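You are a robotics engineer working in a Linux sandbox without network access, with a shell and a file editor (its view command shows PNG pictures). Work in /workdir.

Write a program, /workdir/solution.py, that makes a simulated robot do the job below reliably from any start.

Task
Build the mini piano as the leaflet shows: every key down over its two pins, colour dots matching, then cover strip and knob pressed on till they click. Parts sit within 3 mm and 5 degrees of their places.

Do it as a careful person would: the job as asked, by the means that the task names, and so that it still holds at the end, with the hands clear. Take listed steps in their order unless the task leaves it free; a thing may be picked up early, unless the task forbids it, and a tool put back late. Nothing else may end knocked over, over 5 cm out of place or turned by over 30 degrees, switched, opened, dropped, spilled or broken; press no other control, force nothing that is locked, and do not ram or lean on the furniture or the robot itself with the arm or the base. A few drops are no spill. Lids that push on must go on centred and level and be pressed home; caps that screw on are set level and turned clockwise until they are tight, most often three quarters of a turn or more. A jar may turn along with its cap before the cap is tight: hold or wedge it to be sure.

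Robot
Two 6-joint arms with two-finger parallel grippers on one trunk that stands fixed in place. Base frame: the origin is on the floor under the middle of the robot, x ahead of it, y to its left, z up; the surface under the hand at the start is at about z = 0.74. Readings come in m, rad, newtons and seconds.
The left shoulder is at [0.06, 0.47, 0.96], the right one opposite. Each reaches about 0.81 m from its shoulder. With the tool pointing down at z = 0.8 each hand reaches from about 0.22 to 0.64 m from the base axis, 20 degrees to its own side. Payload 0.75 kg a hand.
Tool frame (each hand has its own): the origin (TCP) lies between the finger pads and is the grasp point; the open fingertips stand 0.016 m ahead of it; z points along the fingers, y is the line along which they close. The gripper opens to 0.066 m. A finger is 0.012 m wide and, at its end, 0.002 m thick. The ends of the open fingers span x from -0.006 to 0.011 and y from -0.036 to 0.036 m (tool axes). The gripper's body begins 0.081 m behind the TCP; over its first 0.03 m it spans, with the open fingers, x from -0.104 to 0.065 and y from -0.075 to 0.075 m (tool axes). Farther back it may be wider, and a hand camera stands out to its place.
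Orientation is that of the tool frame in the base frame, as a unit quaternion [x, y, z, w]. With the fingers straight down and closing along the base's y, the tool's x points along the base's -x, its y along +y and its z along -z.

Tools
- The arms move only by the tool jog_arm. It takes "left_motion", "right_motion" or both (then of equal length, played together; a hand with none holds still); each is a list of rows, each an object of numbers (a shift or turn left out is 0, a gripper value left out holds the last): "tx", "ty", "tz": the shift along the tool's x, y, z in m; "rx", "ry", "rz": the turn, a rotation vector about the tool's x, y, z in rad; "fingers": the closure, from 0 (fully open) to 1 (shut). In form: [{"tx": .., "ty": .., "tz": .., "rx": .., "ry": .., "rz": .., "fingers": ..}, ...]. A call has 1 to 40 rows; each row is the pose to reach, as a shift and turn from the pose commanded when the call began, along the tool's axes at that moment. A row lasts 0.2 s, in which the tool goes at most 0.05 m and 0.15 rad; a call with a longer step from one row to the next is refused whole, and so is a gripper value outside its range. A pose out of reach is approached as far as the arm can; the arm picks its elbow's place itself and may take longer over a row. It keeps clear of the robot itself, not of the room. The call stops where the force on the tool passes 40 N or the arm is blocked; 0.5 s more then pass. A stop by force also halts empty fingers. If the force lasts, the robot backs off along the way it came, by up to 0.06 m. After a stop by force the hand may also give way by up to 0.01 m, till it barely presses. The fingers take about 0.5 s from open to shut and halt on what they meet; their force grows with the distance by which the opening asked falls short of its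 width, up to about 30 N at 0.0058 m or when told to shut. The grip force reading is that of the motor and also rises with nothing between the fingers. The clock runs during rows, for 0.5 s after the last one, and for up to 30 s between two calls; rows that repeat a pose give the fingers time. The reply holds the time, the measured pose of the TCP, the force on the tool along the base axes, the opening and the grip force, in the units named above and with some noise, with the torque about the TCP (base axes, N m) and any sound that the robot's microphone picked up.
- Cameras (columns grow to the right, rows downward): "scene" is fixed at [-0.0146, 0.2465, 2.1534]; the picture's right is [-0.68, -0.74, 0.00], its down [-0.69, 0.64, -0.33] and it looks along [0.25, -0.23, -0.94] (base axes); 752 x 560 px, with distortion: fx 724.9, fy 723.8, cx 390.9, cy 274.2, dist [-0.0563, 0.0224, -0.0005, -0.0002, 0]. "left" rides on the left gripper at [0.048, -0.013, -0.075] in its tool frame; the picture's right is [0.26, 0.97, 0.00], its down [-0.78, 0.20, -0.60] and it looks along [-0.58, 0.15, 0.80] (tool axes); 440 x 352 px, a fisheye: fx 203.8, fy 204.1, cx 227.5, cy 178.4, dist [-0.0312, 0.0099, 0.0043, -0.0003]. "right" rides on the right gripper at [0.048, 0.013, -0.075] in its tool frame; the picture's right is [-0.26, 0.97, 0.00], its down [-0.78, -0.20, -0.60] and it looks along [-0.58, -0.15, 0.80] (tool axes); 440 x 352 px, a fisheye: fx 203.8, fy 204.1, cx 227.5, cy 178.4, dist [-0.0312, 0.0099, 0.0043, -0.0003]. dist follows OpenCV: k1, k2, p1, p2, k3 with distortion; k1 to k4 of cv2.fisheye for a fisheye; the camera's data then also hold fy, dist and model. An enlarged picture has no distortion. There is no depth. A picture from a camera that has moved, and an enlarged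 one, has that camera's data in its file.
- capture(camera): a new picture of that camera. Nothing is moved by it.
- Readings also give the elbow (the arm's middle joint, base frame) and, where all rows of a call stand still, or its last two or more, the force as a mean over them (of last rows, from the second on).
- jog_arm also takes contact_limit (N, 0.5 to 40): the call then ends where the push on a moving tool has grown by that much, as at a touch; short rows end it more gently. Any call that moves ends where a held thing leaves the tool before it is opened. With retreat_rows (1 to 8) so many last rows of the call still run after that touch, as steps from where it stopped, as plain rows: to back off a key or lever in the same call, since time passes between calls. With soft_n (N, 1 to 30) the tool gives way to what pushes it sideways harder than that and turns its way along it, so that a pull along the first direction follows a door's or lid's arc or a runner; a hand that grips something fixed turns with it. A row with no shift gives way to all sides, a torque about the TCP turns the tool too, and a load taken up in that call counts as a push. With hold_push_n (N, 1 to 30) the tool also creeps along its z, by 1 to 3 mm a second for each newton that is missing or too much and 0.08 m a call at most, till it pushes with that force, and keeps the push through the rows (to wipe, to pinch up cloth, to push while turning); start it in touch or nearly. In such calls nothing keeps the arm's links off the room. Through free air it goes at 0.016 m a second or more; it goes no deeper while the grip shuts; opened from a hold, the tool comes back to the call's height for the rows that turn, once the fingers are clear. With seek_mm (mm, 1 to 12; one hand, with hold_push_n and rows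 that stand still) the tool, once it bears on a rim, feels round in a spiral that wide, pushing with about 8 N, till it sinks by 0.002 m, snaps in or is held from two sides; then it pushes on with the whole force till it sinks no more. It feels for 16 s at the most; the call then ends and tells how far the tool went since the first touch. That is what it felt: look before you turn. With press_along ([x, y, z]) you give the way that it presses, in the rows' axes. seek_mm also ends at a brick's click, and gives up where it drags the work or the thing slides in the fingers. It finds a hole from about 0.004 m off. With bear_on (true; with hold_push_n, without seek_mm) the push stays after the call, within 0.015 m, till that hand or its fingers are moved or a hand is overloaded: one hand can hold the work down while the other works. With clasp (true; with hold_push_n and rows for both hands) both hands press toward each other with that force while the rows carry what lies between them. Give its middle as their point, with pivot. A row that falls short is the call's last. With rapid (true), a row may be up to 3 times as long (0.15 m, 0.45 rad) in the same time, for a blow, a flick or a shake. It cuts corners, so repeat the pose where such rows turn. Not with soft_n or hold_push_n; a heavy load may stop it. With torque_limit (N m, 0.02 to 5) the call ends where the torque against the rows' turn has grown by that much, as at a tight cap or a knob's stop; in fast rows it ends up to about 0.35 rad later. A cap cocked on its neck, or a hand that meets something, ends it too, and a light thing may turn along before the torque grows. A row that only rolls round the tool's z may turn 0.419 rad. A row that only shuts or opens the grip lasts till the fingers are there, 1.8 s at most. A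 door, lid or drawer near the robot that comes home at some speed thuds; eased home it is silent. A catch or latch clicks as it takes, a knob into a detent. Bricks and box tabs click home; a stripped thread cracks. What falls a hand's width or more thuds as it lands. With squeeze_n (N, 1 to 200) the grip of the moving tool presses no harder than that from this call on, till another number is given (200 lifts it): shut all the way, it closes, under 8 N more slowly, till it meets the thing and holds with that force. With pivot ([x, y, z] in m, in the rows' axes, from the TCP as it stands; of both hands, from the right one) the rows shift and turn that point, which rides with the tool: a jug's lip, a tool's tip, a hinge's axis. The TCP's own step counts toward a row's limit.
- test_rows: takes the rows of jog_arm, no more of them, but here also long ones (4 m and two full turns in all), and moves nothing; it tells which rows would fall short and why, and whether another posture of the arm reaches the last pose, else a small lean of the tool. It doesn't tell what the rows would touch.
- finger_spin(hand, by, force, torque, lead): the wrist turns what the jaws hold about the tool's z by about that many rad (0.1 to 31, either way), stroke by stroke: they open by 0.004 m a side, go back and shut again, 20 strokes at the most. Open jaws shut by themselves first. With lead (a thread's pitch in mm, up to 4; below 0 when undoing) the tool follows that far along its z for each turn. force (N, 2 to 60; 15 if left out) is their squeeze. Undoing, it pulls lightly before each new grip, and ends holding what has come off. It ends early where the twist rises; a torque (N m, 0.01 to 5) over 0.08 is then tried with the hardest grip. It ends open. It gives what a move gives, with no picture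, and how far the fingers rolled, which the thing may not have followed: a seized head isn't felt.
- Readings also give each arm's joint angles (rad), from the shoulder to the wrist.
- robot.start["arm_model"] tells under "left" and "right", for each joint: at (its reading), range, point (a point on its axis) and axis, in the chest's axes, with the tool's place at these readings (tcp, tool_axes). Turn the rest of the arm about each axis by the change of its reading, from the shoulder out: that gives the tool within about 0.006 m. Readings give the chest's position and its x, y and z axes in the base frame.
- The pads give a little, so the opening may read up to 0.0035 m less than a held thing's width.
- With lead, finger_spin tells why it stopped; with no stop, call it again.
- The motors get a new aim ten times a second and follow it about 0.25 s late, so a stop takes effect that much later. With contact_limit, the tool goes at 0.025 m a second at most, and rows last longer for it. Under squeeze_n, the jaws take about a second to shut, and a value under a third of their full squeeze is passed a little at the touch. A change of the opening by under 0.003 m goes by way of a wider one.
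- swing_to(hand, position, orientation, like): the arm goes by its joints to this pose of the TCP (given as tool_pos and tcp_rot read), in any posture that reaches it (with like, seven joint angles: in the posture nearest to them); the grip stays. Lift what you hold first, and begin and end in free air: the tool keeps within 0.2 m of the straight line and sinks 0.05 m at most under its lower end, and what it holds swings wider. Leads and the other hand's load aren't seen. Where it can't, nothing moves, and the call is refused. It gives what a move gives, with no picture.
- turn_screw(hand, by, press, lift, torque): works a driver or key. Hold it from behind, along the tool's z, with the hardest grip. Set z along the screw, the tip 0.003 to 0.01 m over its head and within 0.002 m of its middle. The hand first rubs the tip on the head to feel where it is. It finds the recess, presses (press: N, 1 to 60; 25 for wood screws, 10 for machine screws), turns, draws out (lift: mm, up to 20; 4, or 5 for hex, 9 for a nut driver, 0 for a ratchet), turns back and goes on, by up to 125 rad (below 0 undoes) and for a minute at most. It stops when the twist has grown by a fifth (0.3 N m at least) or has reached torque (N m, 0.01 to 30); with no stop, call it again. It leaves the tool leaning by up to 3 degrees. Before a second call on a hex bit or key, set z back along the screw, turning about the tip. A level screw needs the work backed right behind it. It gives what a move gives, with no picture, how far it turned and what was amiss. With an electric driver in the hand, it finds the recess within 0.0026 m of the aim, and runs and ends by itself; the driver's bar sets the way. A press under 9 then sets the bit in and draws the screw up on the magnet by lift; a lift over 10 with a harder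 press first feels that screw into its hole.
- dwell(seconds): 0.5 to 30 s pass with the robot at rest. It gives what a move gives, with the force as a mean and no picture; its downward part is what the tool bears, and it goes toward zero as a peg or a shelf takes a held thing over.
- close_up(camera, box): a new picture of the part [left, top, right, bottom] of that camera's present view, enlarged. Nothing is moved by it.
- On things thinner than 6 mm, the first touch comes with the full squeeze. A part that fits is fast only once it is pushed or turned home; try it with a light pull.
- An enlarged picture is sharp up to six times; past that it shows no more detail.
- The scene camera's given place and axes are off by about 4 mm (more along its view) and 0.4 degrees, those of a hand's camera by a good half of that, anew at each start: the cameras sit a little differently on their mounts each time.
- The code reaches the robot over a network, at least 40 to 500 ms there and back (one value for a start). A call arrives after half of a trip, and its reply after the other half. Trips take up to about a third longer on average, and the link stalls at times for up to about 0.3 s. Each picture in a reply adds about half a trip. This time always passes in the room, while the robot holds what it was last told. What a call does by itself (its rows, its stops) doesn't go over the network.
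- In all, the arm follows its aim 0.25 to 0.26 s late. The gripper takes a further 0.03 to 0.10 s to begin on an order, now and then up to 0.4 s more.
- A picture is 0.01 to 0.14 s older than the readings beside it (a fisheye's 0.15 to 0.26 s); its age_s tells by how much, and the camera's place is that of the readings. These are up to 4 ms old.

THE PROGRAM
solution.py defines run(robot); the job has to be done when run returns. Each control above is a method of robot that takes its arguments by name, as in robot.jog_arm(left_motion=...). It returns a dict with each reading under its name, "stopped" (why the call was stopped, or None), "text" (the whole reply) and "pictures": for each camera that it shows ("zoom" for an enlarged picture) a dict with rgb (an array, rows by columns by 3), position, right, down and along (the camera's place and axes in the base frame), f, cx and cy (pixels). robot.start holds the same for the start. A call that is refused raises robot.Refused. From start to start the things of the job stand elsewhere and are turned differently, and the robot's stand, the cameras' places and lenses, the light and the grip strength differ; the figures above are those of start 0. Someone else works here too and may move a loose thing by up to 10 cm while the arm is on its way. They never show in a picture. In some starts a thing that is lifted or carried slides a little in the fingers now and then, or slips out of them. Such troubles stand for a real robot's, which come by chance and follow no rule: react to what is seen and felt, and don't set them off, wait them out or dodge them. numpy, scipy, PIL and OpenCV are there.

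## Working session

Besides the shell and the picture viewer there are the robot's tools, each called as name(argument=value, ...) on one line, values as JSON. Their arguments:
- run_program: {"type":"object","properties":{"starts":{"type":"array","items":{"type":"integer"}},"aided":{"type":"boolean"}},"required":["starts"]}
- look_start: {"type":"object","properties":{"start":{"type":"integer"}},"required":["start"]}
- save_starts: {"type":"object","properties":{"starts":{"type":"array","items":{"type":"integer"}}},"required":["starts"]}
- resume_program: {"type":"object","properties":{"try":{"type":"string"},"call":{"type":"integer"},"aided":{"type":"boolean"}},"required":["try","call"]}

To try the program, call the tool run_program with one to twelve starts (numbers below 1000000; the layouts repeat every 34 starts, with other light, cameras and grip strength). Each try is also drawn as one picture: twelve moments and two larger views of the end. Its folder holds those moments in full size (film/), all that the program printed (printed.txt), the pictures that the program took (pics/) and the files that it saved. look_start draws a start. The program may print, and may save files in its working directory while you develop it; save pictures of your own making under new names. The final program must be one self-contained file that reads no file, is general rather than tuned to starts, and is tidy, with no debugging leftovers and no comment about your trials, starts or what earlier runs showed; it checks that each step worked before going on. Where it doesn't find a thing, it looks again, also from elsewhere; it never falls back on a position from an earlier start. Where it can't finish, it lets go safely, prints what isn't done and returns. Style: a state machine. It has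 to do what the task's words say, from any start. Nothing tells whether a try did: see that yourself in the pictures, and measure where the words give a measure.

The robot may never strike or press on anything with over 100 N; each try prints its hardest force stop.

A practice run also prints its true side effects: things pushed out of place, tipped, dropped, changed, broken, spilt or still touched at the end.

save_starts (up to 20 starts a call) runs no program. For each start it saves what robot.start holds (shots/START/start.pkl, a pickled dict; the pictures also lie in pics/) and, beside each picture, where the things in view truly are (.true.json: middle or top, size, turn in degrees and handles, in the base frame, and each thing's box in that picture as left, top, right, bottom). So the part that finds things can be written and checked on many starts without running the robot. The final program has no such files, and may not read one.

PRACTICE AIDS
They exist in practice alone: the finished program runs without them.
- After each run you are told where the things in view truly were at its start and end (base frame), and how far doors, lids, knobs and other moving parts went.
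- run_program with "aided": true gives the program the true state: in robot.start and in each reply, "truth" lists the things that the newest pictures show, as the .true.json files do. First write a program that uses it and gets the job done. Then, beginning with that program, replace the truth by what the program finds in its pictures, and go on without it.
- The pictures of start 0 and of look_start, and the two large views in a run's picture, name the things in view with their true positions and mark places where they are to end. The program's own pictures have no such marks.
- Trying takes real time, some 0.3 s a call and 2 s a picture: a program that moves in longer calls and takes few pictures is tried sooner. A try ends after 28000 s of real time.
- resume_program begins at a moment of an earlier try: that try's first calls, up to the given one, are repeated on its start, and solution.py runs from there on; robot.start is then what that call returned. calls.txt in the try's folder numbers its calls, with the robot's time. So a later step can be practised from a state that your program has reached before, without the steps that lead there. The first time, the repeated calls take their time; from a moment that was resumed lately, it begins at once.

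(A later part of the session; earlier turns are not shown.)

```bash
cd /workdir; wc -l src/*.py; ls tails tmp | head -100
```

```text
   119 src/10_math.py
    41 src/20_camera.py
   212 src/30_shapes.py
   164 src/35_parts.py
   158 src/40_tracker.py
   110 src/45_finder.py
   250 src/50_arm.py
   120 src/55_bench.py
   197 src/60_planner.py
   199 src/65_survey.py
    41 src/70_moves.py
   509 src/80_builder.py
  2120 total
tails:
aid.py
c1.py
dev.py
drop.py
inject.py
rec.py
spill.py
t1.py
t2.py
t3.py
topple.py

tmp:
a.png
an1.py
an10.py
an11.py
an12.py
an13.py
an14.py
an15.py
an16.py
an17.py
an2.py
an3.py
an4.py
an5.py
an6.py
an7.py
an8.py
an9.py
ap1.py
ap2.py
ap3.py
b.png
ba1.pkl
base.pkl
base.py
base2.py
bk.pkl
bk.py
bk_feat.py
bk_set.py
bk_show.py
bk_t.py
bk_t2.py
bk_t3.py
body.py
body2.py
c.png
cmds.py
collect1.py
crop.py
det1.py
det2.py
det3.py
e.py
e11.py
e12.py
e13.py
e9a.py
f9.py
fits.pkl
fm.py
g.py
g2.py
k.py
k12.py
k2.py
k3.py
k4.py
k5.py
k6.py
kc.pkl
knob.py
lag.pkl
lag.py
lag2.py
lag3.py
lag4.py
lag5.py
lag6.py
lag7.py
land.py
lay.py
m.py
m0.png
m1.png
m2.png
mont.py
o.txt
oe.py
oe2.py
p1.txt
p2.txt
p3.txt
plan1.py
plan2.py
plan3.py
```

```bash
cd /workdir; cat src/65_survey.py src/80_builder.py
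```

```text
# ---------------------------------------------------------------- taking stock of the table

FRAME_PATTERN = ([(-78, 78, 81, 126), (-78, 78, -126, -111), (72, 80, -110, 80)], [(-55, 30, -95, 65)],
                 [(-78, 78, 140, 150), (-78, 78, -150, -140), (94, 104, -120, 120)])
ON_TABLE = (0.01, 0.01, 0.001, 0.004, 0.004, 0.1)
NEAR_TABLE = (0.01, 0.01, 0.004, 0.008, 0.008, 0.1)
ON_PIANO = (0.01, 0.01, 0.002, 0.1, 0.1, 0.1)
OVER_PIANO, CLOSE_BY = (0.16, 0.16, 0, 0, 0, 0.2), (0.004, 0.004, 0, 0, 0, 0.06)
FLIP = pose(about(2, np.pi))


def headings(rests, count):
    return [turn @ rest for rest in rests for turn in pose(about(2, np.arange(count) * 2 * np.pi / count))]


def fallen_key(key):
    """The poses of a key on its sole or top, and those on its sides."""
    return headings(key.rests[0:4:2], 2), headings(key.rests[1:4:2], 2)


def large_patches(mask, area):
    count, labels, stats, _ = cv2.connectedComponentsWithStats(mask.astype(np.uint8))
    return [labels == i for i in range(1, count) if stats[i, cv2.CC_STAT_AREA] * CELL ** 2 > area]


class Survey:
    """Finds things in one picture. `enlarge`, if given, makes a closer picture of a box of it."""

    def __init__(self, bench, view, camera, covers, enlarge=None):
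        self.bench, self.view, self.camera, self.covers, self.enlarge = bench, view, camera, covers, enlarge
        self.top = TopView(view, camera, 15 * MM, covers)

    def closer(self, point):
        """The best picture to be had of a point, and that camera's pose."""
        if self.enlarge is None:
            return self.view, self.camera
        local = apply(inverse(self.camera), point)
        half = np.array([0.26, 0.195]) * self.view.f[0] / np.linalg.norm(local)
        middle = np.clip(self.view.pixels(local), half, self.view.size - 1 - half)
        view = self.enlarge(np.r_[middle - half, middle + half].round().astype(int).tolist())
        return view, view.T

    def measure(self, view, camera, shape, poses, span=12 * MM):
        """The share and the pose of the best fit near any of the poses."""
        covers = [planes @ inverse(self.camera) @ camera for planes in self.covers]
        spread = ON_TABLE if self.enlarge else NEAR_TABLE
        fit = best_of(search(view, shape, inverse(camera) @ T, swapped((span, span, 0, 0, 0, 0.1), 2, T[2, :3]),
                             swapped(spread, 2, T[2, :3]), covers) for T in poses)
        in_sight = len(seen_edges(view, shape, fit.T)[0])
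        return fit.share * min(1, 1.8 * fit.count / (in_sight + 1)), camera @ fit.T

    def find_frame(self):
        red = TopView(self.view, self.camera, 40 * MM, self.covers).red()
        for spot in islice(peaks(red, FRAME_PATTERN, np.arange(48) * np.pi / 24, 0.25, (100, 100)), 3):
            view, camera = self.closer(spot[:3, 3])
            share, T = self.measure(view, camera, self.bench.piano(), [spot @ shift(*-FRAME_MIDDLE[:2])], 0.015)
            if share > 0.5:
                self.bench.frame = level(T)
                self.bench.first_sight = self.bench.first_sight or (view, inverse(camera) @ T)
                return True
        return False

    def table(self):
        """The bare table round the frame."""
        wide = cv2.morphologyEx((self.top.bare & (self.bench.fixed == 0)).astype(np.uint8), cv2.MORPH_OPEN, disc(0.015))
        patches = [patch for patch in large_patches(wide, 0.002) if MAP_XY[patch, 0].max() > self.bench.frame[0, 3] - 0.12]
        return np.any(patches + [footprint(self.bench.frame_corners())], 0)

    def map_surroundings(self):
        """Enters the walls to the right and behind, and the leaflets that lean back on the table."""
        top, bench = self.top, self.bench
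        table = MAP_XY[self.table()]
        walls = (MAP_XY[..., 1] < table[:, 1].min()) | (MAP_XY[..., 0] > table[:, 0].max())
        bench.fixed = np.maximum(bench.fixed, 1.0 * (walls & top.seen))
        bench.right_end = min(bench.right_end, table[:, 1].min() + 0.01)
        paper = ((top.light > 0.25) & (top.tint < 0.3) & top.seen & ~walls).astype(np.float32)
        for patch in large_patches(cv2.blur(paper, (24, 24)) > 0.42, 0.015):
            sheet = footprint(MAP_XY[patch])
            if not (sheet & footprint(bench.frame_corners())).any():
                behind = np.cumsum(sheet, 0) > 0
                bench.fixed = np.maximum(bench.fixed, np.minimum(0.26, 1.6 * CELL * np.cumsum(behind, 0)))

    def candidates(self, feature, pattern, yaws, least, apart, most):
        """Likely spots that lie in the open, and not where a part is already known to be."""
        bench = self.bench
        shut = (bench.fixed > BASE_PLATE_HEIGHT) | footprint(bench.frame_corners())
        shut |= np.linalg.norm(MAP_XY - bench.frame[:2, 3], axis=-1) > 0.65
        for part in bench.missing():
            if part.pose is not None:
                shut |= grown(footprint(apply(part.pose, part.corners)), 6 * MM) > 0
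        border = grid(np.linspace(-1, 1, 9), (-1, 1), [0]) * (pattern[0][0][1], pattern[1][0][3], 0) * MM
        spots = islice(peaks(feature * ~shut, pattern, yaws, least, apart), 4 * most + 4)
        return islice((spot for spot in spots if self.top.bare[cells(*spread_out(spot, border)[:2])].mean() > 0.35
                       and not bench.is_false(spot[:3, 3])), 2 * most + 2)

    def find_by_dots(self, wanted, looks):
        found = []
        for spot in self.candidates(*looks, len(wanted)):
            view, camera = self.closer(spot[:3, 3])
            index, dot = read_dot(view, inverse(camera) @ spot)
            for key in [key for key in wanted if key.index == index]:
                T = spot @ shift(*dot[:2]) @ (FLIP if dot[0] > 0 else SAME) @ place_mm(109, -head_offset(index), 0)
                found.append((*self.measure(view, camera, key.shape, [T], 6 * MM), key))
            if sum(share > 0.7 for share, _, _ in found) >= len(wanted):
                break
        for share, T, key in sorted(found, key=lambda item: item[0]):
            if share > 0.55:
                key.pose = key.settled(T)

    def find_alike(self, wanted, looks, least_share, *lies):
        """Gives the best places found to parts of one kind, from left to right.

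        Each of the `lies` lists poses, about a spot, with much the same outline.
        """
        part, found = wanted[0], []
        for spot in self.candidates(*looks, len(wanted)):
            view, camera = self.closer(spot[:3, 3])
            found.append(max((self.measure(view, camera, part.shape, spot @ poses) for poses in lies),
                             key=lambda item: item[0]))
            if sum(share > 0.8 for share, _ in found) >= len(wanted):
                break
        best = []
        known = [other.pose for other in self.bench.missing() if other.step == part.step and other.pose is not None]
        for share, T in sorted(found, key=lambda item: -item[0]):
            gaps = [np.linalg.norm(apply(T - other, part.middle)) for other in best + known]
            if share > least_share and min(gaps, default=1) > 0.018:
                best.append(T)
        for part, T in zip(wanted, sorted(best[:len(wanted)], key=lambda T: -T[1, 3])):
            part.pose = part.settled(T)

    def find_on_end(self, part):
        """Sees whether a part that was stood on end, which leaves no long outline to search for, still stands so."""
        if part.last_pose is not None and abs(part.last_pose[2, 0]) > 0.7:
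            middle = apply(part.last_pose, part.middle)
            share, T = self.measure(*self.closer(middle), part.shape, [part.last_pose])
            if share > 0.55 and not self.bench.is_false(middle):
                part.pose = part.settled(T)

    def novelty(self, view, camera):
        """A measure for outlines: the share that is borne out, but by no known part, nor by the empty frame."""
        bench, unknown = self.bench, np.ones(view.size[::-1], np.float32)
        known = [(part.shape, part.pose) for part in bench.missing() if part.pose is not None]
        for shape, T in known + [(bench.piano(), bench.frame)]:
            T = inverse(camera) @ self.measure(view, camera, shape, [T])[1]
            uv, normal = edge_pixels(view, T, *seen_edges(view, shape, T))
            strokes = uv[:, None] + normal[:, None, ::-1] * [(-6, 6), (6, -6)]
            cv2.polylines(unknown, list(strokes.round().astype(np.int32)), False, 0, 3)
        first_view, to_first = bench.first_sight[0], bench.first_sight[1] @ inverse(T)

        def share(shape, T):
            seen = seen_edges(view, shape, T)
            new = borne_out(view, T, seen) & ~borne_out(first_view, to_first @ T, seen, 2)
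            return np.mean(new * sample(unknown, view.pixels(apply(T, seen[1]))[None])[0])
        return share

    def find_on_piano(self, part):
        """Looks for a fallen part on or against the frame."""
        bench, middle = self.bench, self.bench.frame @ shift(*FRAME_MIDDLE)
        view, camera = self.closer(middle[:3, 3])
        novelty, on_frame, most = self.novelty(view, camera), footprint(bench.frame_corners()), 0.48
        for T in middle @ headings(part.rests[[0, 2, 4]] if isinstance(part, Knob) else part.rests[:4], 12):
            far, near, spread = (swapped(ranges, 2, T[2, :3]) for ranges in (OVER_PIANO, CLOSE_BY, ON_PIANO))
            for guess in self.camera @ likely_poses(self.view, part.shape, inverse(self.camera) @ T, far, (), part.middle):
                if (footprint(apply(guess, part.corners)) & on_frame).any():
                    fit = search(view, part.shape, inverse(camera) @ guess, near, spread)
                    share = novelty(part.shape, fit.T) if fit.share > most else 0
                    if share > most and not bench.is_false(apply(camera @ fit.T, part.middle)):
                        most, part.pose = share, camera @ fit.T
        if part.pose is not None and np.hypot(*apply(bench.frame @ part.seat - part.pose, part.middle)[:2]) < 6 * MM:
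            part.pose = bench.frame @ part.seat

    def find_parts(self):
        """Looks for the parts whose places are not known. Those that have been handled may lie toppled."""
        top, bench = self.top, self.bench
        if self.enlarge:
            bench.seen |= top.seen
            bench.bare[top.seen] = self.table()[top.seen]
        else:
            bench.bare |= self.table() & top.seen & ~bench.seen
        unfound = lambda kind: [part for part in bench.unfound() if isinstance(part, kind)]
        if keys := unfound(WhiteKey):
            self.find_by_dots(keys, top.white_bars())
        for key in [key for key in unfound(WhiteKey) if key.handlings]:
            self.find_alike([key], top.white_bars(), 0.65, *fallen_key(key))
        for cover in unfound(Cover):
            self.find_alike([cover], top.red_bars(), 0.5, cover.rests)
        for knob in unfound(Knob):
            self.find_alike([knob], top.white_spots(), 0.7, knob.rests[:1])
            if knob.handlings and knob.pose is None:
                self.find_alike([knob], top.dark_spots(), 0.75, knob.rests[2:3], headings(knob.rests[4:], 16))
        if keys := unfound(BlackKey):
            lies = fallen_key(keys[0]) if any(key.handlings for key in keys) else [headings(keys[0].rests[:1], 2)]
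            self.find_alike(keys, top.dark_bars(), 0.7, *lies)
        for find in (self.find_on_end, self.find_on_piano) if self.enlarge else ():
            for part in [part for part in bench.unfound() if part.handlings]:
                find(part)
        for part in bench.missing():
            if part.pose is not None:
                bench.right_end = min(bench.right_end, apply(part.pose, part.corners)[:, 1].min() - 0.07)
# ---------------------------------------------------------------- the job

PARKING = {'left': (0.3, 0.48, 1.0), 'right': (0.3, -0.48, 1.0)}
ASIDE = (0.3, -0.2, 1.03)
SQUEEZE, FIRM_SQUEEZE = 20, 30
EMPTY_OPENING = 5 * MM
AT_REST = np.array([0.0015, 0.0015, 0.001, 0.005, 0.005, 0.012])
IN_HAND = np.array([0.0006, 0.0004, 0.0004, 0.004, 0.004, 0.005])
SLIDE = np.array([0.012, 0.001, 0.007, 0, 0.32, 0.04])
SEATED = np.array([0.0006, 0.0006, 0.0008, 0.01, 0.008, 0.006])
ASKEW = np.array([0.004, 0.004, 0.011, 0, 0.16, 0.04])
FALLEN = np.array([0.01, 0.01, 0.006, 0.35, 0.35, 0.08])
PIN_PLAY, SEAT_PLAY = 2.2 * MM, np.array([3, 3, 6]) * MM
LEAST_SHARE = 0.35
FRAME_SLACK = (0.001, 0.001, 0.001, 0.004, 0.004, 0.004)
PART_SLACK = (0.003, 0.003, 0.002, 0.03, 0.03, 0.03)
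MOST_TROUBLES, MOST_SURVEYS, MOST_TRIMS = 30, 4, 24


def squared_up(held, grip):
    """How a part will sit once the fingers have shut on it, and by how much it may be turned from that.

    The pads centre it and turn it square, but a slanted grip may also jam as it is.
    """
    axis = grip[:3, 1].round()
    turn_to = lambda tip: np.cross(axis, tip[:3, 1] * np.sign(tip[:3, 1] @ axis))
    tip, slant = inverse(held), turn_to(grip) / 2
    middle = shift(*np.where(axis, grip[:3, 3], tip[:3, 3]))
    return held @ shift(*tip[:3, 3]) @ pose(turn_matrix(turn_to(tip) - slant)) @ inverse(middle), np.abs(slant)


class Builder:
    """The state machine. Each state returns the next one; Trouble leads to `recover`."""

    def __init__(self, robot):
        self.robot, self.bench = robot, Bench()
        self.arms = [Arm(robot, 'right'), Arm(robot, 'left')]
        self.out = self.arms[::-1]
        self.arm = self.plan = self.part = None
        self.taken = self.gripped = self.held = self.part_here = self.frame_here = self.seat = None
        self.mapped, self.fallen = False, []
        self.troubles = self.vain_surveys = self.failed_to_put = 0

    def run(self):
        state, tries_to_finish = self.survey, 0
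        while state is not None and tries_to_finish < 3:
            tries_to_finish += state == self.finish
            try:
                state = state()
            except Exception as trouble:
                print('Trouble in %s: %s' % (state.__name__, trouble))
                self.troubles += 1
                state = self.finish if tries_to_finish or self.troubles >= MOST_TROUBLES else self.recover
        undone = [part.name for part in self.bench.missing()]
        print('Not fitted: %s.' % ', '.join(undone) if undone else 'The piano is built.')

    # ---- helpers

    def park(self, but=None):
        for arm in [arm for arm in self.out if arm is not but]:
            travel(self.bench, arm, hand_down(PARKING[arm.side], np.pi), exact=False, opening=FULL_OPENING)
            self.out.remove(arm)

    def go(self, arm, T, **how):
        """Takes one hand out over the table, with the other parked."""
        self.park(but=arm)
        self.arm, self.out = arm, [arm]
        if self.held is None:
            travel(self.bench, arm, T, opening=FULL_OPENING, **how)
        else:
            travel(self.bench, arm, T, self.part, self.held, **how)

    def scene_survey(self):
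        view = View(self.robot.capture(camera='scene')['pictures']['scene'])
        enlarge = lambda box: View(self.robot.close_up(camera='scene', box=box)['pictures']['zoom'])
< truncated lines 275-408 >
...                  self.mapped = True
                look.find_parts()
                if not bench.unfound():
                    return self.choose
        bench.false_spots.clear()
        return self.choose

    def inspect(self):
        """Takes a close look at a part that was lost: it may lie askew on other things, or have dropped into its seat."""
        bench, part = self.bench, self.fallen.pop()
        middle = apply(part.pose, part.middle)
        arm, T, cost = min(((arm, *viewpoints(bench, arm, middle, 0.17)) for arm in self.arms),
                           key=lambda item: item[2].min())
        if np.isinf(cost.min()):
            return self.choose
        self.calibrate(arm)
        self.go(arm, T[cost.argmin()])
        self.part, self.part_here, self.frame_here = part, part.settled(part.pose), bench.frame
        view, covers = arm.look(), arm.finger_solids()
        if np.linalg.norm(middle - apply(bench.frame, FRAME_MIDDLE)) < 0.16:
            covers += bench.empty_frame.solids_at(self.follow_frame(view, [], 0.012).T)
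        to_camera = inverse(arm.camera()) @ self.frame_here @ inverse(bench.frame)
        ray = unit(self.robot.start['pictures']['scene']['position'] - middle)
        ranges, rise = swapped(FALLEN, 2, part.pose[2, :3]), middle[2] - apply(self.part_here, part.middle)[2]
        askew = best_of(search(view, part.shape, to_camera @ shift(*ray * (height - rise)) @ part.pose, ranges,
                               ranges / 1.5, covers) for height in np.arange(0.006, 0.05, 0.012))
        flat = self.sight(view, 0.016)
        if askew.share > 0.5 and refutes(view, part.shape, askew, flat, covers):
            part.pose = inverse(to_camera) @ askew.T
            off = apply(inverse(bench.frame) @ part.pose - part.seat, part.holes)
            part.placed = not part.clicks and np.all(np.abs(off) < SEAT_PLAY)
        elif flat.share > 0.55 or rise < 5 * MM:
            part.pose = self.part_here
        else:
            part.pose = None
            bench.false_spots.append(middle)
            return self.survey
        return self.choose

    def choose(self):
        """Picks the next part, the arm and the grip."""
        bench = self.bench
        if not bench.missing():
            return self.finish
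        self.fallen = [part for part in self.fallen if part.pose is not None]
        if self.fallen and bench.frame is not None:
            return self.inspect
        parts = [part for part in bench.due() if part.pose is not None and part.handlings < MOST_HANDLINGS]
        parts.sort(key=lambda part: part is not self.part)
        self.plan = None
        if parts and bench.frame is not None:
            self.plan = next_plan(bench, self.arms, parts) or cheapest(clearing_plans(bench, self.arms, parts))
        if self.plan is None:
            for part in bench.due():
                part.lose()
            self.vain_surveys += 1
            return self.survey if self.vain_surveys < MOST_SURVEYS else self.finish
        if not self.plan.arm.calibrated:
            self.calibrate(self.plan.arm)
            return self.choose
        self.part = self.plan.part
        self.part.pose = self.plan.source
        self.part.handlings += 1
        print('%s: %s arm, %s' % (self.part.name, self.plan.arm.side, self.plan.way))
        return self.approach

    def approach(self):
        """Hovers over the part and makes sure that it is there."""
        arm, part, bench = self.plan.arm, self.part, self.bench
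        self.go(arm, shift(z=HOVER) @ part.pose @ self.plan.grip)
        self.part_here, view = part.pose, arm.look()
        fit = self.sight(view, 0.016)
        if fit.share < 0.55:
            spot, part.pose = apply(part.pose, part.middle), None
            part.distrust(self.plan.grip)
            self.hand_survey(arm, view).find_parts()
            if part.pose is not None:
                return self.choose
            bench.false_spots.append(spot)
            return self.survey
        seen = level(arm.camera() @ fit.T, shift(*-part.pose[:2, 3], -TABLE_Z) @ part.pose)
        off = twist_between(part.pose @ shift(*part.middle), seen @ shift(*part.middle))
        if np.linalg.norm(off[:3]) > 0.012 or np.linalg.norm(off[3:]) > 0.1:
            part.pose = seen
            return self.choose
        arm.calibrate(arm.q, fit, part.pose, PART_SLACK)
        self.part_here = arm.camera() @ fit.T
        return self.drag if self.plan.way == 'drag' else self.grasp

    def grasp(self):
        """Comes down on the part, grips it and lifts it."""
        arm, part, plan = self.arm, self.part, self.plan
        T = self.part_here @ plan.grip
        arm.move(shift(z=part.top_at(self.part_here) - T[2, 3] + 0.012) @ T, opening=plan.opening)
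        self.follow_part()
        for tries in range(6):
            arm.move(self.part_here @ plan.grip, pace=0.006, free=False, insist=True)
            self.follow_part()
            off = (arm.tip() - self.part_here @ plan.grip)[:3, 3]
            if np.hypot(*off[:2]) < (2.8 + 0.2 * tries) * MM and abs(off[2]) < (1.3 + 0.2 * tries) * MM:
                break
        if not -3 * MM < off[2] < 3.5 * MM:
            raise Trouble('the fingers do not get down round the %s' % part.name)
        held = inverse(arm.tip()) @ self.part_here
        arm.set_fingers(0, squeeze_n=FIRM_SQUEEZE if part.clicks else SQUEEZE)
        if arm.opening < EMPTY_OPENING:
            raise Trouble('the fingers missed the %s' % part.name)
        self.held, slant = squared_up(held, plan.grip)
        self.gripped = self.held
        outward = BASE_PLATE_X + 0.015 - apply(self.part_here, part.corners)[:, 0].min()
        if outward > 0:
            arm.move(shift(z=6 * MM) @ arm.tip(), pace=0.006, exact=False, free=False)
            arm.move(shift(x=outward) @ arm.tip(), pace=0.008, free=False)
        self.taken = arm.q
        arm.move_joints(arm.raised(arm.q, HOVER), pace=0.012)
        self.bench.bare = self.bench.bare_without(part)
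        self.follow_load(arm.look(), np.r_[np.array([1, 1.5, 1]) * MM + 0.006 * slant.sum(), slant])
        self.gripped = self.held
        return self.line_up if plan.way == 'seat' else self.set_down

    def drag(self):
        """Slides the part along the table under the fingertips."""
        arm, part, plan = self.arm, self.part, self.plan
        start = self.part_here @ plan.grip
        arm.move(shift(z=0.012) @ start)
        self.follow_part()
        start, end = self.part_here @ plan.grip, plan.goal @ inverse(part.pose) @ self.part_here @ plan.grip
        arm.move(shift(z=-5 * MM) @ start, pace=0.004, free=False)
        steps = int(np.linalg.norm(end[:3, 3] - start[:3, 3]) / 0.04) + 1
        for step in range(1, steps + 1):
            arm.move(shift(z=-5 * MM) @ nudge(start, twist_between(start, end) * step / steps), pace=0.005, free=False)
        arm.move_joints(arm.raised(arm.q, HOVER), pace=0.012)
        part.pose = plan.goal
        return self.check_spot

    def can_reach(self, goal):
        T = goal @ inverse(self.held)
        return np.all(self.arm.allows(self.arm.solve(np.array([T, shift(z=HOVER) @ T])), 0.3))

    def set_down(self):
        """Puts the held part on a free spot of the table."""
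        arm, part, bench = self.arm, self.part, self.bench
        grips = np.array([(inverse(self.held), arm.opening + 8 * MM, 0)], GRIP)
        goal = self.plan.goal
        planned = self.plan.way == 'relay' and not self.failed_to_put
        if not planned or np.isinf(grip_costs(arm, part, goal, grips, bench.heights(part))[0][0]):
            plan = cheapest(Relay(bench, self.arms, part).plans(arm, grips, arm.tip()[None], 0))
            if plan is None:
                return self.put_back
            goal = plan.goal
        self.go(arm, shift(z=HOVER) @ goal @ inverse(self.held))
        self.follow_load(arm.look())
        arm.move(shift(z=0.012) @ goal @ inverse(self.held), pace=0.015)
        arm.move(shift(z=-2 * MM) @ goal @ inverse(self.held), pace=0.005, free=False)
        part.pose = part.settled(arm.tip() @ self.held)
        self.let_go()
        return self.check_spot

    def put_back(self):
        """Returns the held part to where it was taken."""
        arm = self.arm
        self.go(arm, arm.tip(arm.raised(self.taken, HOVER)))
        arm.move_joints(self.taken, pace=0.006, free=False)
        self.part.pose = self.part.settled(arm.tip() @ self.held)
        self.let_go()
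        return self.check_spot

    def check_spot(self):
        """Notes where a part has come to lie."""
        self.part_here = self.part.pose
        fit = self.sight(self.arm.look(), 0.012)
        if fit.share < 0.55:
            self.part.lose()
            return self.survey
        self.part.pose = self.part.settled(self.arm.camera() @ fit.T)
        return self.choose

    def line_up(self):
        """Brings the held part over its seat, and finds the frame there."""
        arm, part, bench = self.arm, self.part, self.bench
        seats = [turn for turn in part.seat @ part.turns if self.can_reach(bench.frame @ turn)]
        if not seats:
            return self.set_down
        self.seat = min(seats, key=lambda seat: abs(wrap(yaw_of(bench.frame @ seat) - yaw_of(self.plan.goal))))
        self.frame_here = bench.frame
        self.go(arm, shift(z=HOVER) @ bench.frame @ self.seat @ inverse(self.held))
        if self.hole_errors(self.seat, 0.008) is None:
            return self.find_frame_again
        off = twist_between(bench.frame @ shift(*FRAME_MIDDLE), self.frame_here @ shift(*FRAME_MIDDLE))
        if np.hypot(*off[:2]) > 8 * MM or abs(off[5]) > 0.04:
            bench.frame = level(self.frame_here)
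        return self.lower

    def find_frame_again(self):
        """Draws the load back and looks for the frame from above."""
        arm = self.arm
        self.troubles += 1
        arm.move_joints(arm.raised(arm.q, 0.04), exact=False)
        for aside in (0.3, 0.3):
            arm.move_joints(arm.q + (aside * np.sign(arm.shoulder[1, 3]), 0, 0, 0, 0, 0), exact=False)
            if self.scene_survey().find_frame():
                return self.line_up if self.troubles < MOST_TROUBLES else self.set_down
        return self.set_down

    def lower(self):
        """Lowers the part over its pins, lining it up at each stage; where it catches, it goes back a stage.

        A white key's head is aimed a little away from the neighbour that it may land on.
        """
        arm, part, crowded = self.arm, self.part, self.bench.crowded_side(self.part)
        stage, tries, aim, arm.clicked = 0, 0, -0.5 * MM * crowded, False
        for _ in range(MOST_TRIMS):
            gripped, seat = self.gripped, self.seat @ pose(about(2, -aim / part.length))
            fingertips = apply(inverse(self.held), rectangle(-0.005, 0.005, -part.width / 2, part.width / 2, 0))
            lowest = max(part.stages[-1], part.guard + 1 * MM - fingertips[:, 2].min())
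            height = max(part.stages[stage], lowest)
            arm.trim(self.frame_here @ shift(z=height) @ seat @ inverse(self.held), apply(self.held, part.holes),
                     pace=0.005 if stage else 0.012, free=stage == 0, insist=True)
            if arm.clicked and part.clicks:
                return self.press
            errors = self.hole_errors(seat)
            if errors is None:
                raise Trouble('the frame is not to be seen under the %s' % part.name)
            aside, down = np.abs(errors[:, :2]).max(), stage == 0 or errors[:, 2].max() < height + 3 * MM
            lined_up = down and aside < (0.75 + 0.15 * tries) * MM
            on_pins = aside < PIN_PLAY and np.all(errors[:, 2] < part.engaged)
            if stage and (on_pins or lined_up and height < lowest + 2 * MM):
                return self.press if part.clicks else self.release
            if lined_up:
                stage, tries = stage + 1, 0
            elif stage and (aside > PIN_PLAY or tries > 2 * down or self.gripped is not gripped):
                if isinstance(part, WhiteKey) and not down and errors[1, 2] < KEY_HEIGHT + 2 * MM:
                    aim = np.clip(aim - 0.5 * MM * (crowded or np.sign(errors[1, 1])), -1.2 * MM, 1.2 * MM)
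                stage, tries = stage - 1, 0
            else:
                tries += 1
        raise Trouble('the %s does not go over its pins' % part.name)

    def press(self):
        """Presses the part on, a little more each time, till it clicks."""
        arm, part = self.arm, self.part
        T = self.frame_here @ self.seat @ inverse(self.held)
        for depth in (1, 3, 5, 7, 9, 12):
            if not arm.clicked:
                arm.move(shift(z=-depth * MM) @ T, pace=0.004, free=False)
        if not arm.clicked:
            raise Trouble('the %s does not click' % part.name)
        arm.move(T, pace=0.004, free=False)
        return self.release

    def release(self):
        self.let_go()
        return self.check_seat

    def check_seat(self):
        """Sees whether the part is down on its seat; in doubt, also from the side."""
        arm, part = self.arm, self.part
        part.pose = None
        for aside in (0, 0.16, -0.32):
            if aside:
                arm.move_joints(arm.q + (aside * np.sign(arm.shoulder[1, 3]), 0, 0, 0, 0, 0))
            fitted = self.fitted_pose(0.008 if aside else 0.004)
            if fitted is not None and np.all(np.abs(apply(fitted - self.seat, part.holes)) < SEAT_PLAY):
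                part.placed, self.vain_surveys = True, 0
                return self.choose
            if fitted is not None:
                part.pose, self.part_here = self.bench.frame @ fitted, self.frame_here @ fitted
        print('The %s is not down on its seat.' % part.name)
        part.handlings += 1
        if part.pose is None or part.handlings > MOST_HANDLINGS:
            part.pose = None
            return self.survey
        return self.grasp

    def recover(self):
        """Rises clear, then puts down what is still held, or takes stock anew."""
        arm = self.arm
        if arm is None or arm not in self.out:
            return self.survey
        if self.plan is not None:
            self.plan.part.distrust(self.plan.grip)
        if self.held is not None:
            rise = np.clip(TABLE_Z + 0.12 - arm.tip()[2, 3], 0.01, 0.06)
            arm.move_joints(arm.raised(arm.q, rise), pace=0.01, free=False)
            if arm.opening > EMPTY_OPENING:
                self.failed_to_put += 1
                return self.put_back if self.failed_to_put > 2 else self.set_down
        self.let_go()
        if self.part is not None:
            self.part.lose()
        return self.survey

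    def finish(self):
        """Lets go of anything still held, on the table, and takes the hands clear."""
        if self.held is not None:
            self.put_back()
        self.park()


def run(robot):
    Builder(robot).run()
```

```bash
cd /workdir; sed -n 72,212p src/80_builder.py
```

```text
    def scene_survey(self):
        view = View(self.robot.capture(camera='scene')['pictures']['scene'])
        enlarge = lambda box: View(self.robot.close_up(camera='scene', box=box)['pictures']['zoom'])
        covers = [planes @ view.T for arm in self.arms for planes in arm.link_solids()]
        return Survey(self.bench, view, view.T, covers, enlarge)

    def hand_survey(self, arm, view=None):
        return Survey(self.bench, view or arm.look(), arm.camera(), arm.finger_solids())

    def looks(self):
        """Surveys of the table from one place after another."""
        bench, right = self.bench, self.arms[0]
        self.park()
        yield self.scene_survey()
        self.go(right, hand_down(ASIDE, np.pi), exact=False)
        yield self.scene_survey()
        if bench.frame is None:
            yield self.hand_survey(right)
            return
        points = bench.frame[:3, 3] + grid([-0.15, 0.07], [-0.4, -0.2, 0, 0.2, 0.4], [0])
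        points[:, 0] = np.maximum(points[:, 0], BASE_PLATE_X + 0.09)
        seen = cv2.blur(bench.seen.astype(np.float32), (80, 80))[cells(*points.T[:2])]
        for point in points[np.lexsort((points[:, 1], (seen + 0.25).round()))]:
            arm = self.arms[int(point[1] > bench.frame[1, 3] + 0.1)]
            self.calibrate(arm)
            T, cost = viewpoints(bench, arm, point, 0.28)
            if np.isfinite(cost.min()):
                self.go(arm, T[np.argmin(cost + np.abs(wrap(yaw_of(T) - yaw_of(arm.tip()))) / 4)])
                yield self.hand_survey(arm)

    def calibrate(self, arm):
        """Finds the arm's fingertips and errors from four unlike views of the frame."""
        if arm.calibrated:
            return
        bench, views, fits = self.bench, [], []
        T, cost = viewpoints(bench, arm, apply(bench.frame, FRAME_MIDDLE), 0.21)
        postures = np.nan_to_num(arm.solve(T))
        cost += np.abs(postures[:, 5]) / 4
        for _ in range(7):
            best = cost.argmin()
            self.go(arm, T[best])
            views.append(arm.look())
            guess = inverse(arm.camera()) @ bench.frame
            fit = search(views[-1], bench.piano(), guess, (0, 0, 0, 0.17, 0.17, 0.14), [0.02] * 3 + [0.1] * 3,
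                         arm.finger_solids(), inverse(guess)[:3, 3], (8, 5, 3, 2, 2))
            if fit.share > 0.55:
                fits.append((arm.q, fit))
            if len(views) >= 4 and arm.find_fingertips(views) and len(fits) >= 4:
                break
            cost += 2.5 * np.exp(-(((postures - postures[best])[:, 3:] / (0.6, 0.8, 1.3)) ** 2).sum(1))
        if len(fits) < 2:
            bench.frame = None
            raise Trouble('the %s hand does not see the frame' % arm.side)
        for q, fit in fits:
            arm.calibrate(q, fit, bench.frame, FRAME_SLACK)
        arm.calibrated = True

    def sight(self, view, span):
        """Fits the part at rest, within `span` of where it was last seen."""
        arm, to_camera = self.arm, inverse(self.arm.camera())
        covers = arm.finger_solids() + self.bench.empty_frame.solids_at(to_camera @ self.bench.frame)
        up = self.part_here[2, :3]
        ranges = span * swapped((1, 1, 0.4, 0, 0, 7 * (len(self.part.turns_at(self.part_here)) <= 2)), 2, up)
        spread = swapped(AT_REST, 2, up) + ranges / 2
        return search(view, self.part.shape, to_camera @ self.part_here, ranges, spread, covers)

    def follow_part(self):
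        """Measures where the part lies under the hand. Of a toppled one, little may show."""
        fit = self.sight(self.arm.look(), 0)
        if fit.share > 0.4:
            self.part_here = self.arm.camera() @ fit.T
        elif fit.share < 0.2 or self.part_here[2, 2] > 0.7:
            raise Trouble('the %s is not under the hand' % self.part.name)

    def follow_load(self, view, play=np.zeros(6)):
        """Measures how the part sits in the fingers: as when it was gripped, unless it has plainly slid."""
        arm, shape = self.arm, self.part.shape
        if arm.opening < EMPTY_OPENING:
            raise Trouble('the %s is not in the fingers' % self.part.name)
        guess, covers, tip = inverse(arm.mount) @ self.gripped, arm.finger_solids(), inverse(self.gripped)[:3, 3]
        fit = search(view, shape, guess, play, IN_HAND + play / 2, covers, tip)
        slide = swapped(SLIDE, 1, self.gripped[1, :3]) + play
        slid = search(view, shape, guess, slide, IN_HAND + slide / 2.5, covers, tip)
        if slid.share > 0.55 and refutes(view, shape, slid, fit, covers):
            print('The %s has slid in the fingers.' % self.part.name)
            fit, self.gripped = slid, arm.mount @ slid.T
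        self.held = arm.mount @ fit.T if fit.share > LEAST_SHARE else self.gripped
        return fit

    def follow_frame(self, view, covers, span=0.0, without=None):
        arm = self.arm
        fit = search(view, self.bench.piano(without), inverse(arm.camera()) @ self.frame_here,
                     (span, span, span / 3, 0, 0, 4 * span), [0.002 + span / 4] * 3 + [0.01 + span] * 3,
                     arm.finger_solids() + covers)
        if fit.share > 0.45:
            self.frame_here = arm.camera() @ fit.T
        return fit

    def hole_errors(self, seat, span=0.0):
        """Where the held part's holes stand from their places, along the frame's axes."""
        view = self.arm.look()
        load = self.follow_load(view)
        if load.share <= LEAST_SHARE:
            raise Trouble('the %s is not to be seen in the fingers' % self.part.name)
        covers = self.part.shape.solids_at(load.T)
        if all(self.follow_frame(view, covers, wide).share <= 0.45 for wide in (span, span + 0.012)):
            return None
        return apply(inverse(self.frame_here) @ self.arm.tip() @ self.held - seat, self.part.holes)

    def fitted_pose(self, span):
        """The pose in the frame of the part just fitted: on its seat, unless it plainly stands askew."""
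        shape, view = self.part.shape, self.arm.look()
        frame = self.follow_frame(view, shape.solids_at(inverse(self.arm.camera()) @ self.frame_here @ self.seat), span)
        covers = self.arm.finger_solids() + self.bench.piano().solids_at(frame.T)
        fit = search(view, shape, frame.T @ self.seat, np.zeros(6), SEATED, covers)
        askew = search(view, shape, frame.T @ self.seat @ shift(z=0.009), ASKEW, SEATED + ASKEW / 1.5, covers)
        fit = askew if refutes(view, shape, askew, fit, covers) else fit
        return inverse(frame.T) @ fit.T if min(fit.share, frame.share) > 0.4 else None

    def let_go(self):
        arm = self.arm
        arm.set_fingers(min(FULL_OPENING, arm.opening + 6 * MM))
        self.held, self.failed_to_put = None, 0
        arm.move_joints(arm.raised(arm.q, 0.035), pace=0.008, exact=False, free=False)
        arm.move_joints(arm.raised(arm.q, 0.025), opening=FULL_OPENING)

    # ---- states

    def survey(self):
        """Looks until the frame and all loose parts are found."""
        bench = self.bench
        self.fallen = [part for part in bench.unfound() if part.handlings]
        for look in self.looks():
            if bench.frame is not None or look.find_frame():
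                if not self.mapped:
                    look.map_surroundings()
                    self.mapped = True
                look.find_parts()
                if not bench.unfound():
                    return self.choose
```

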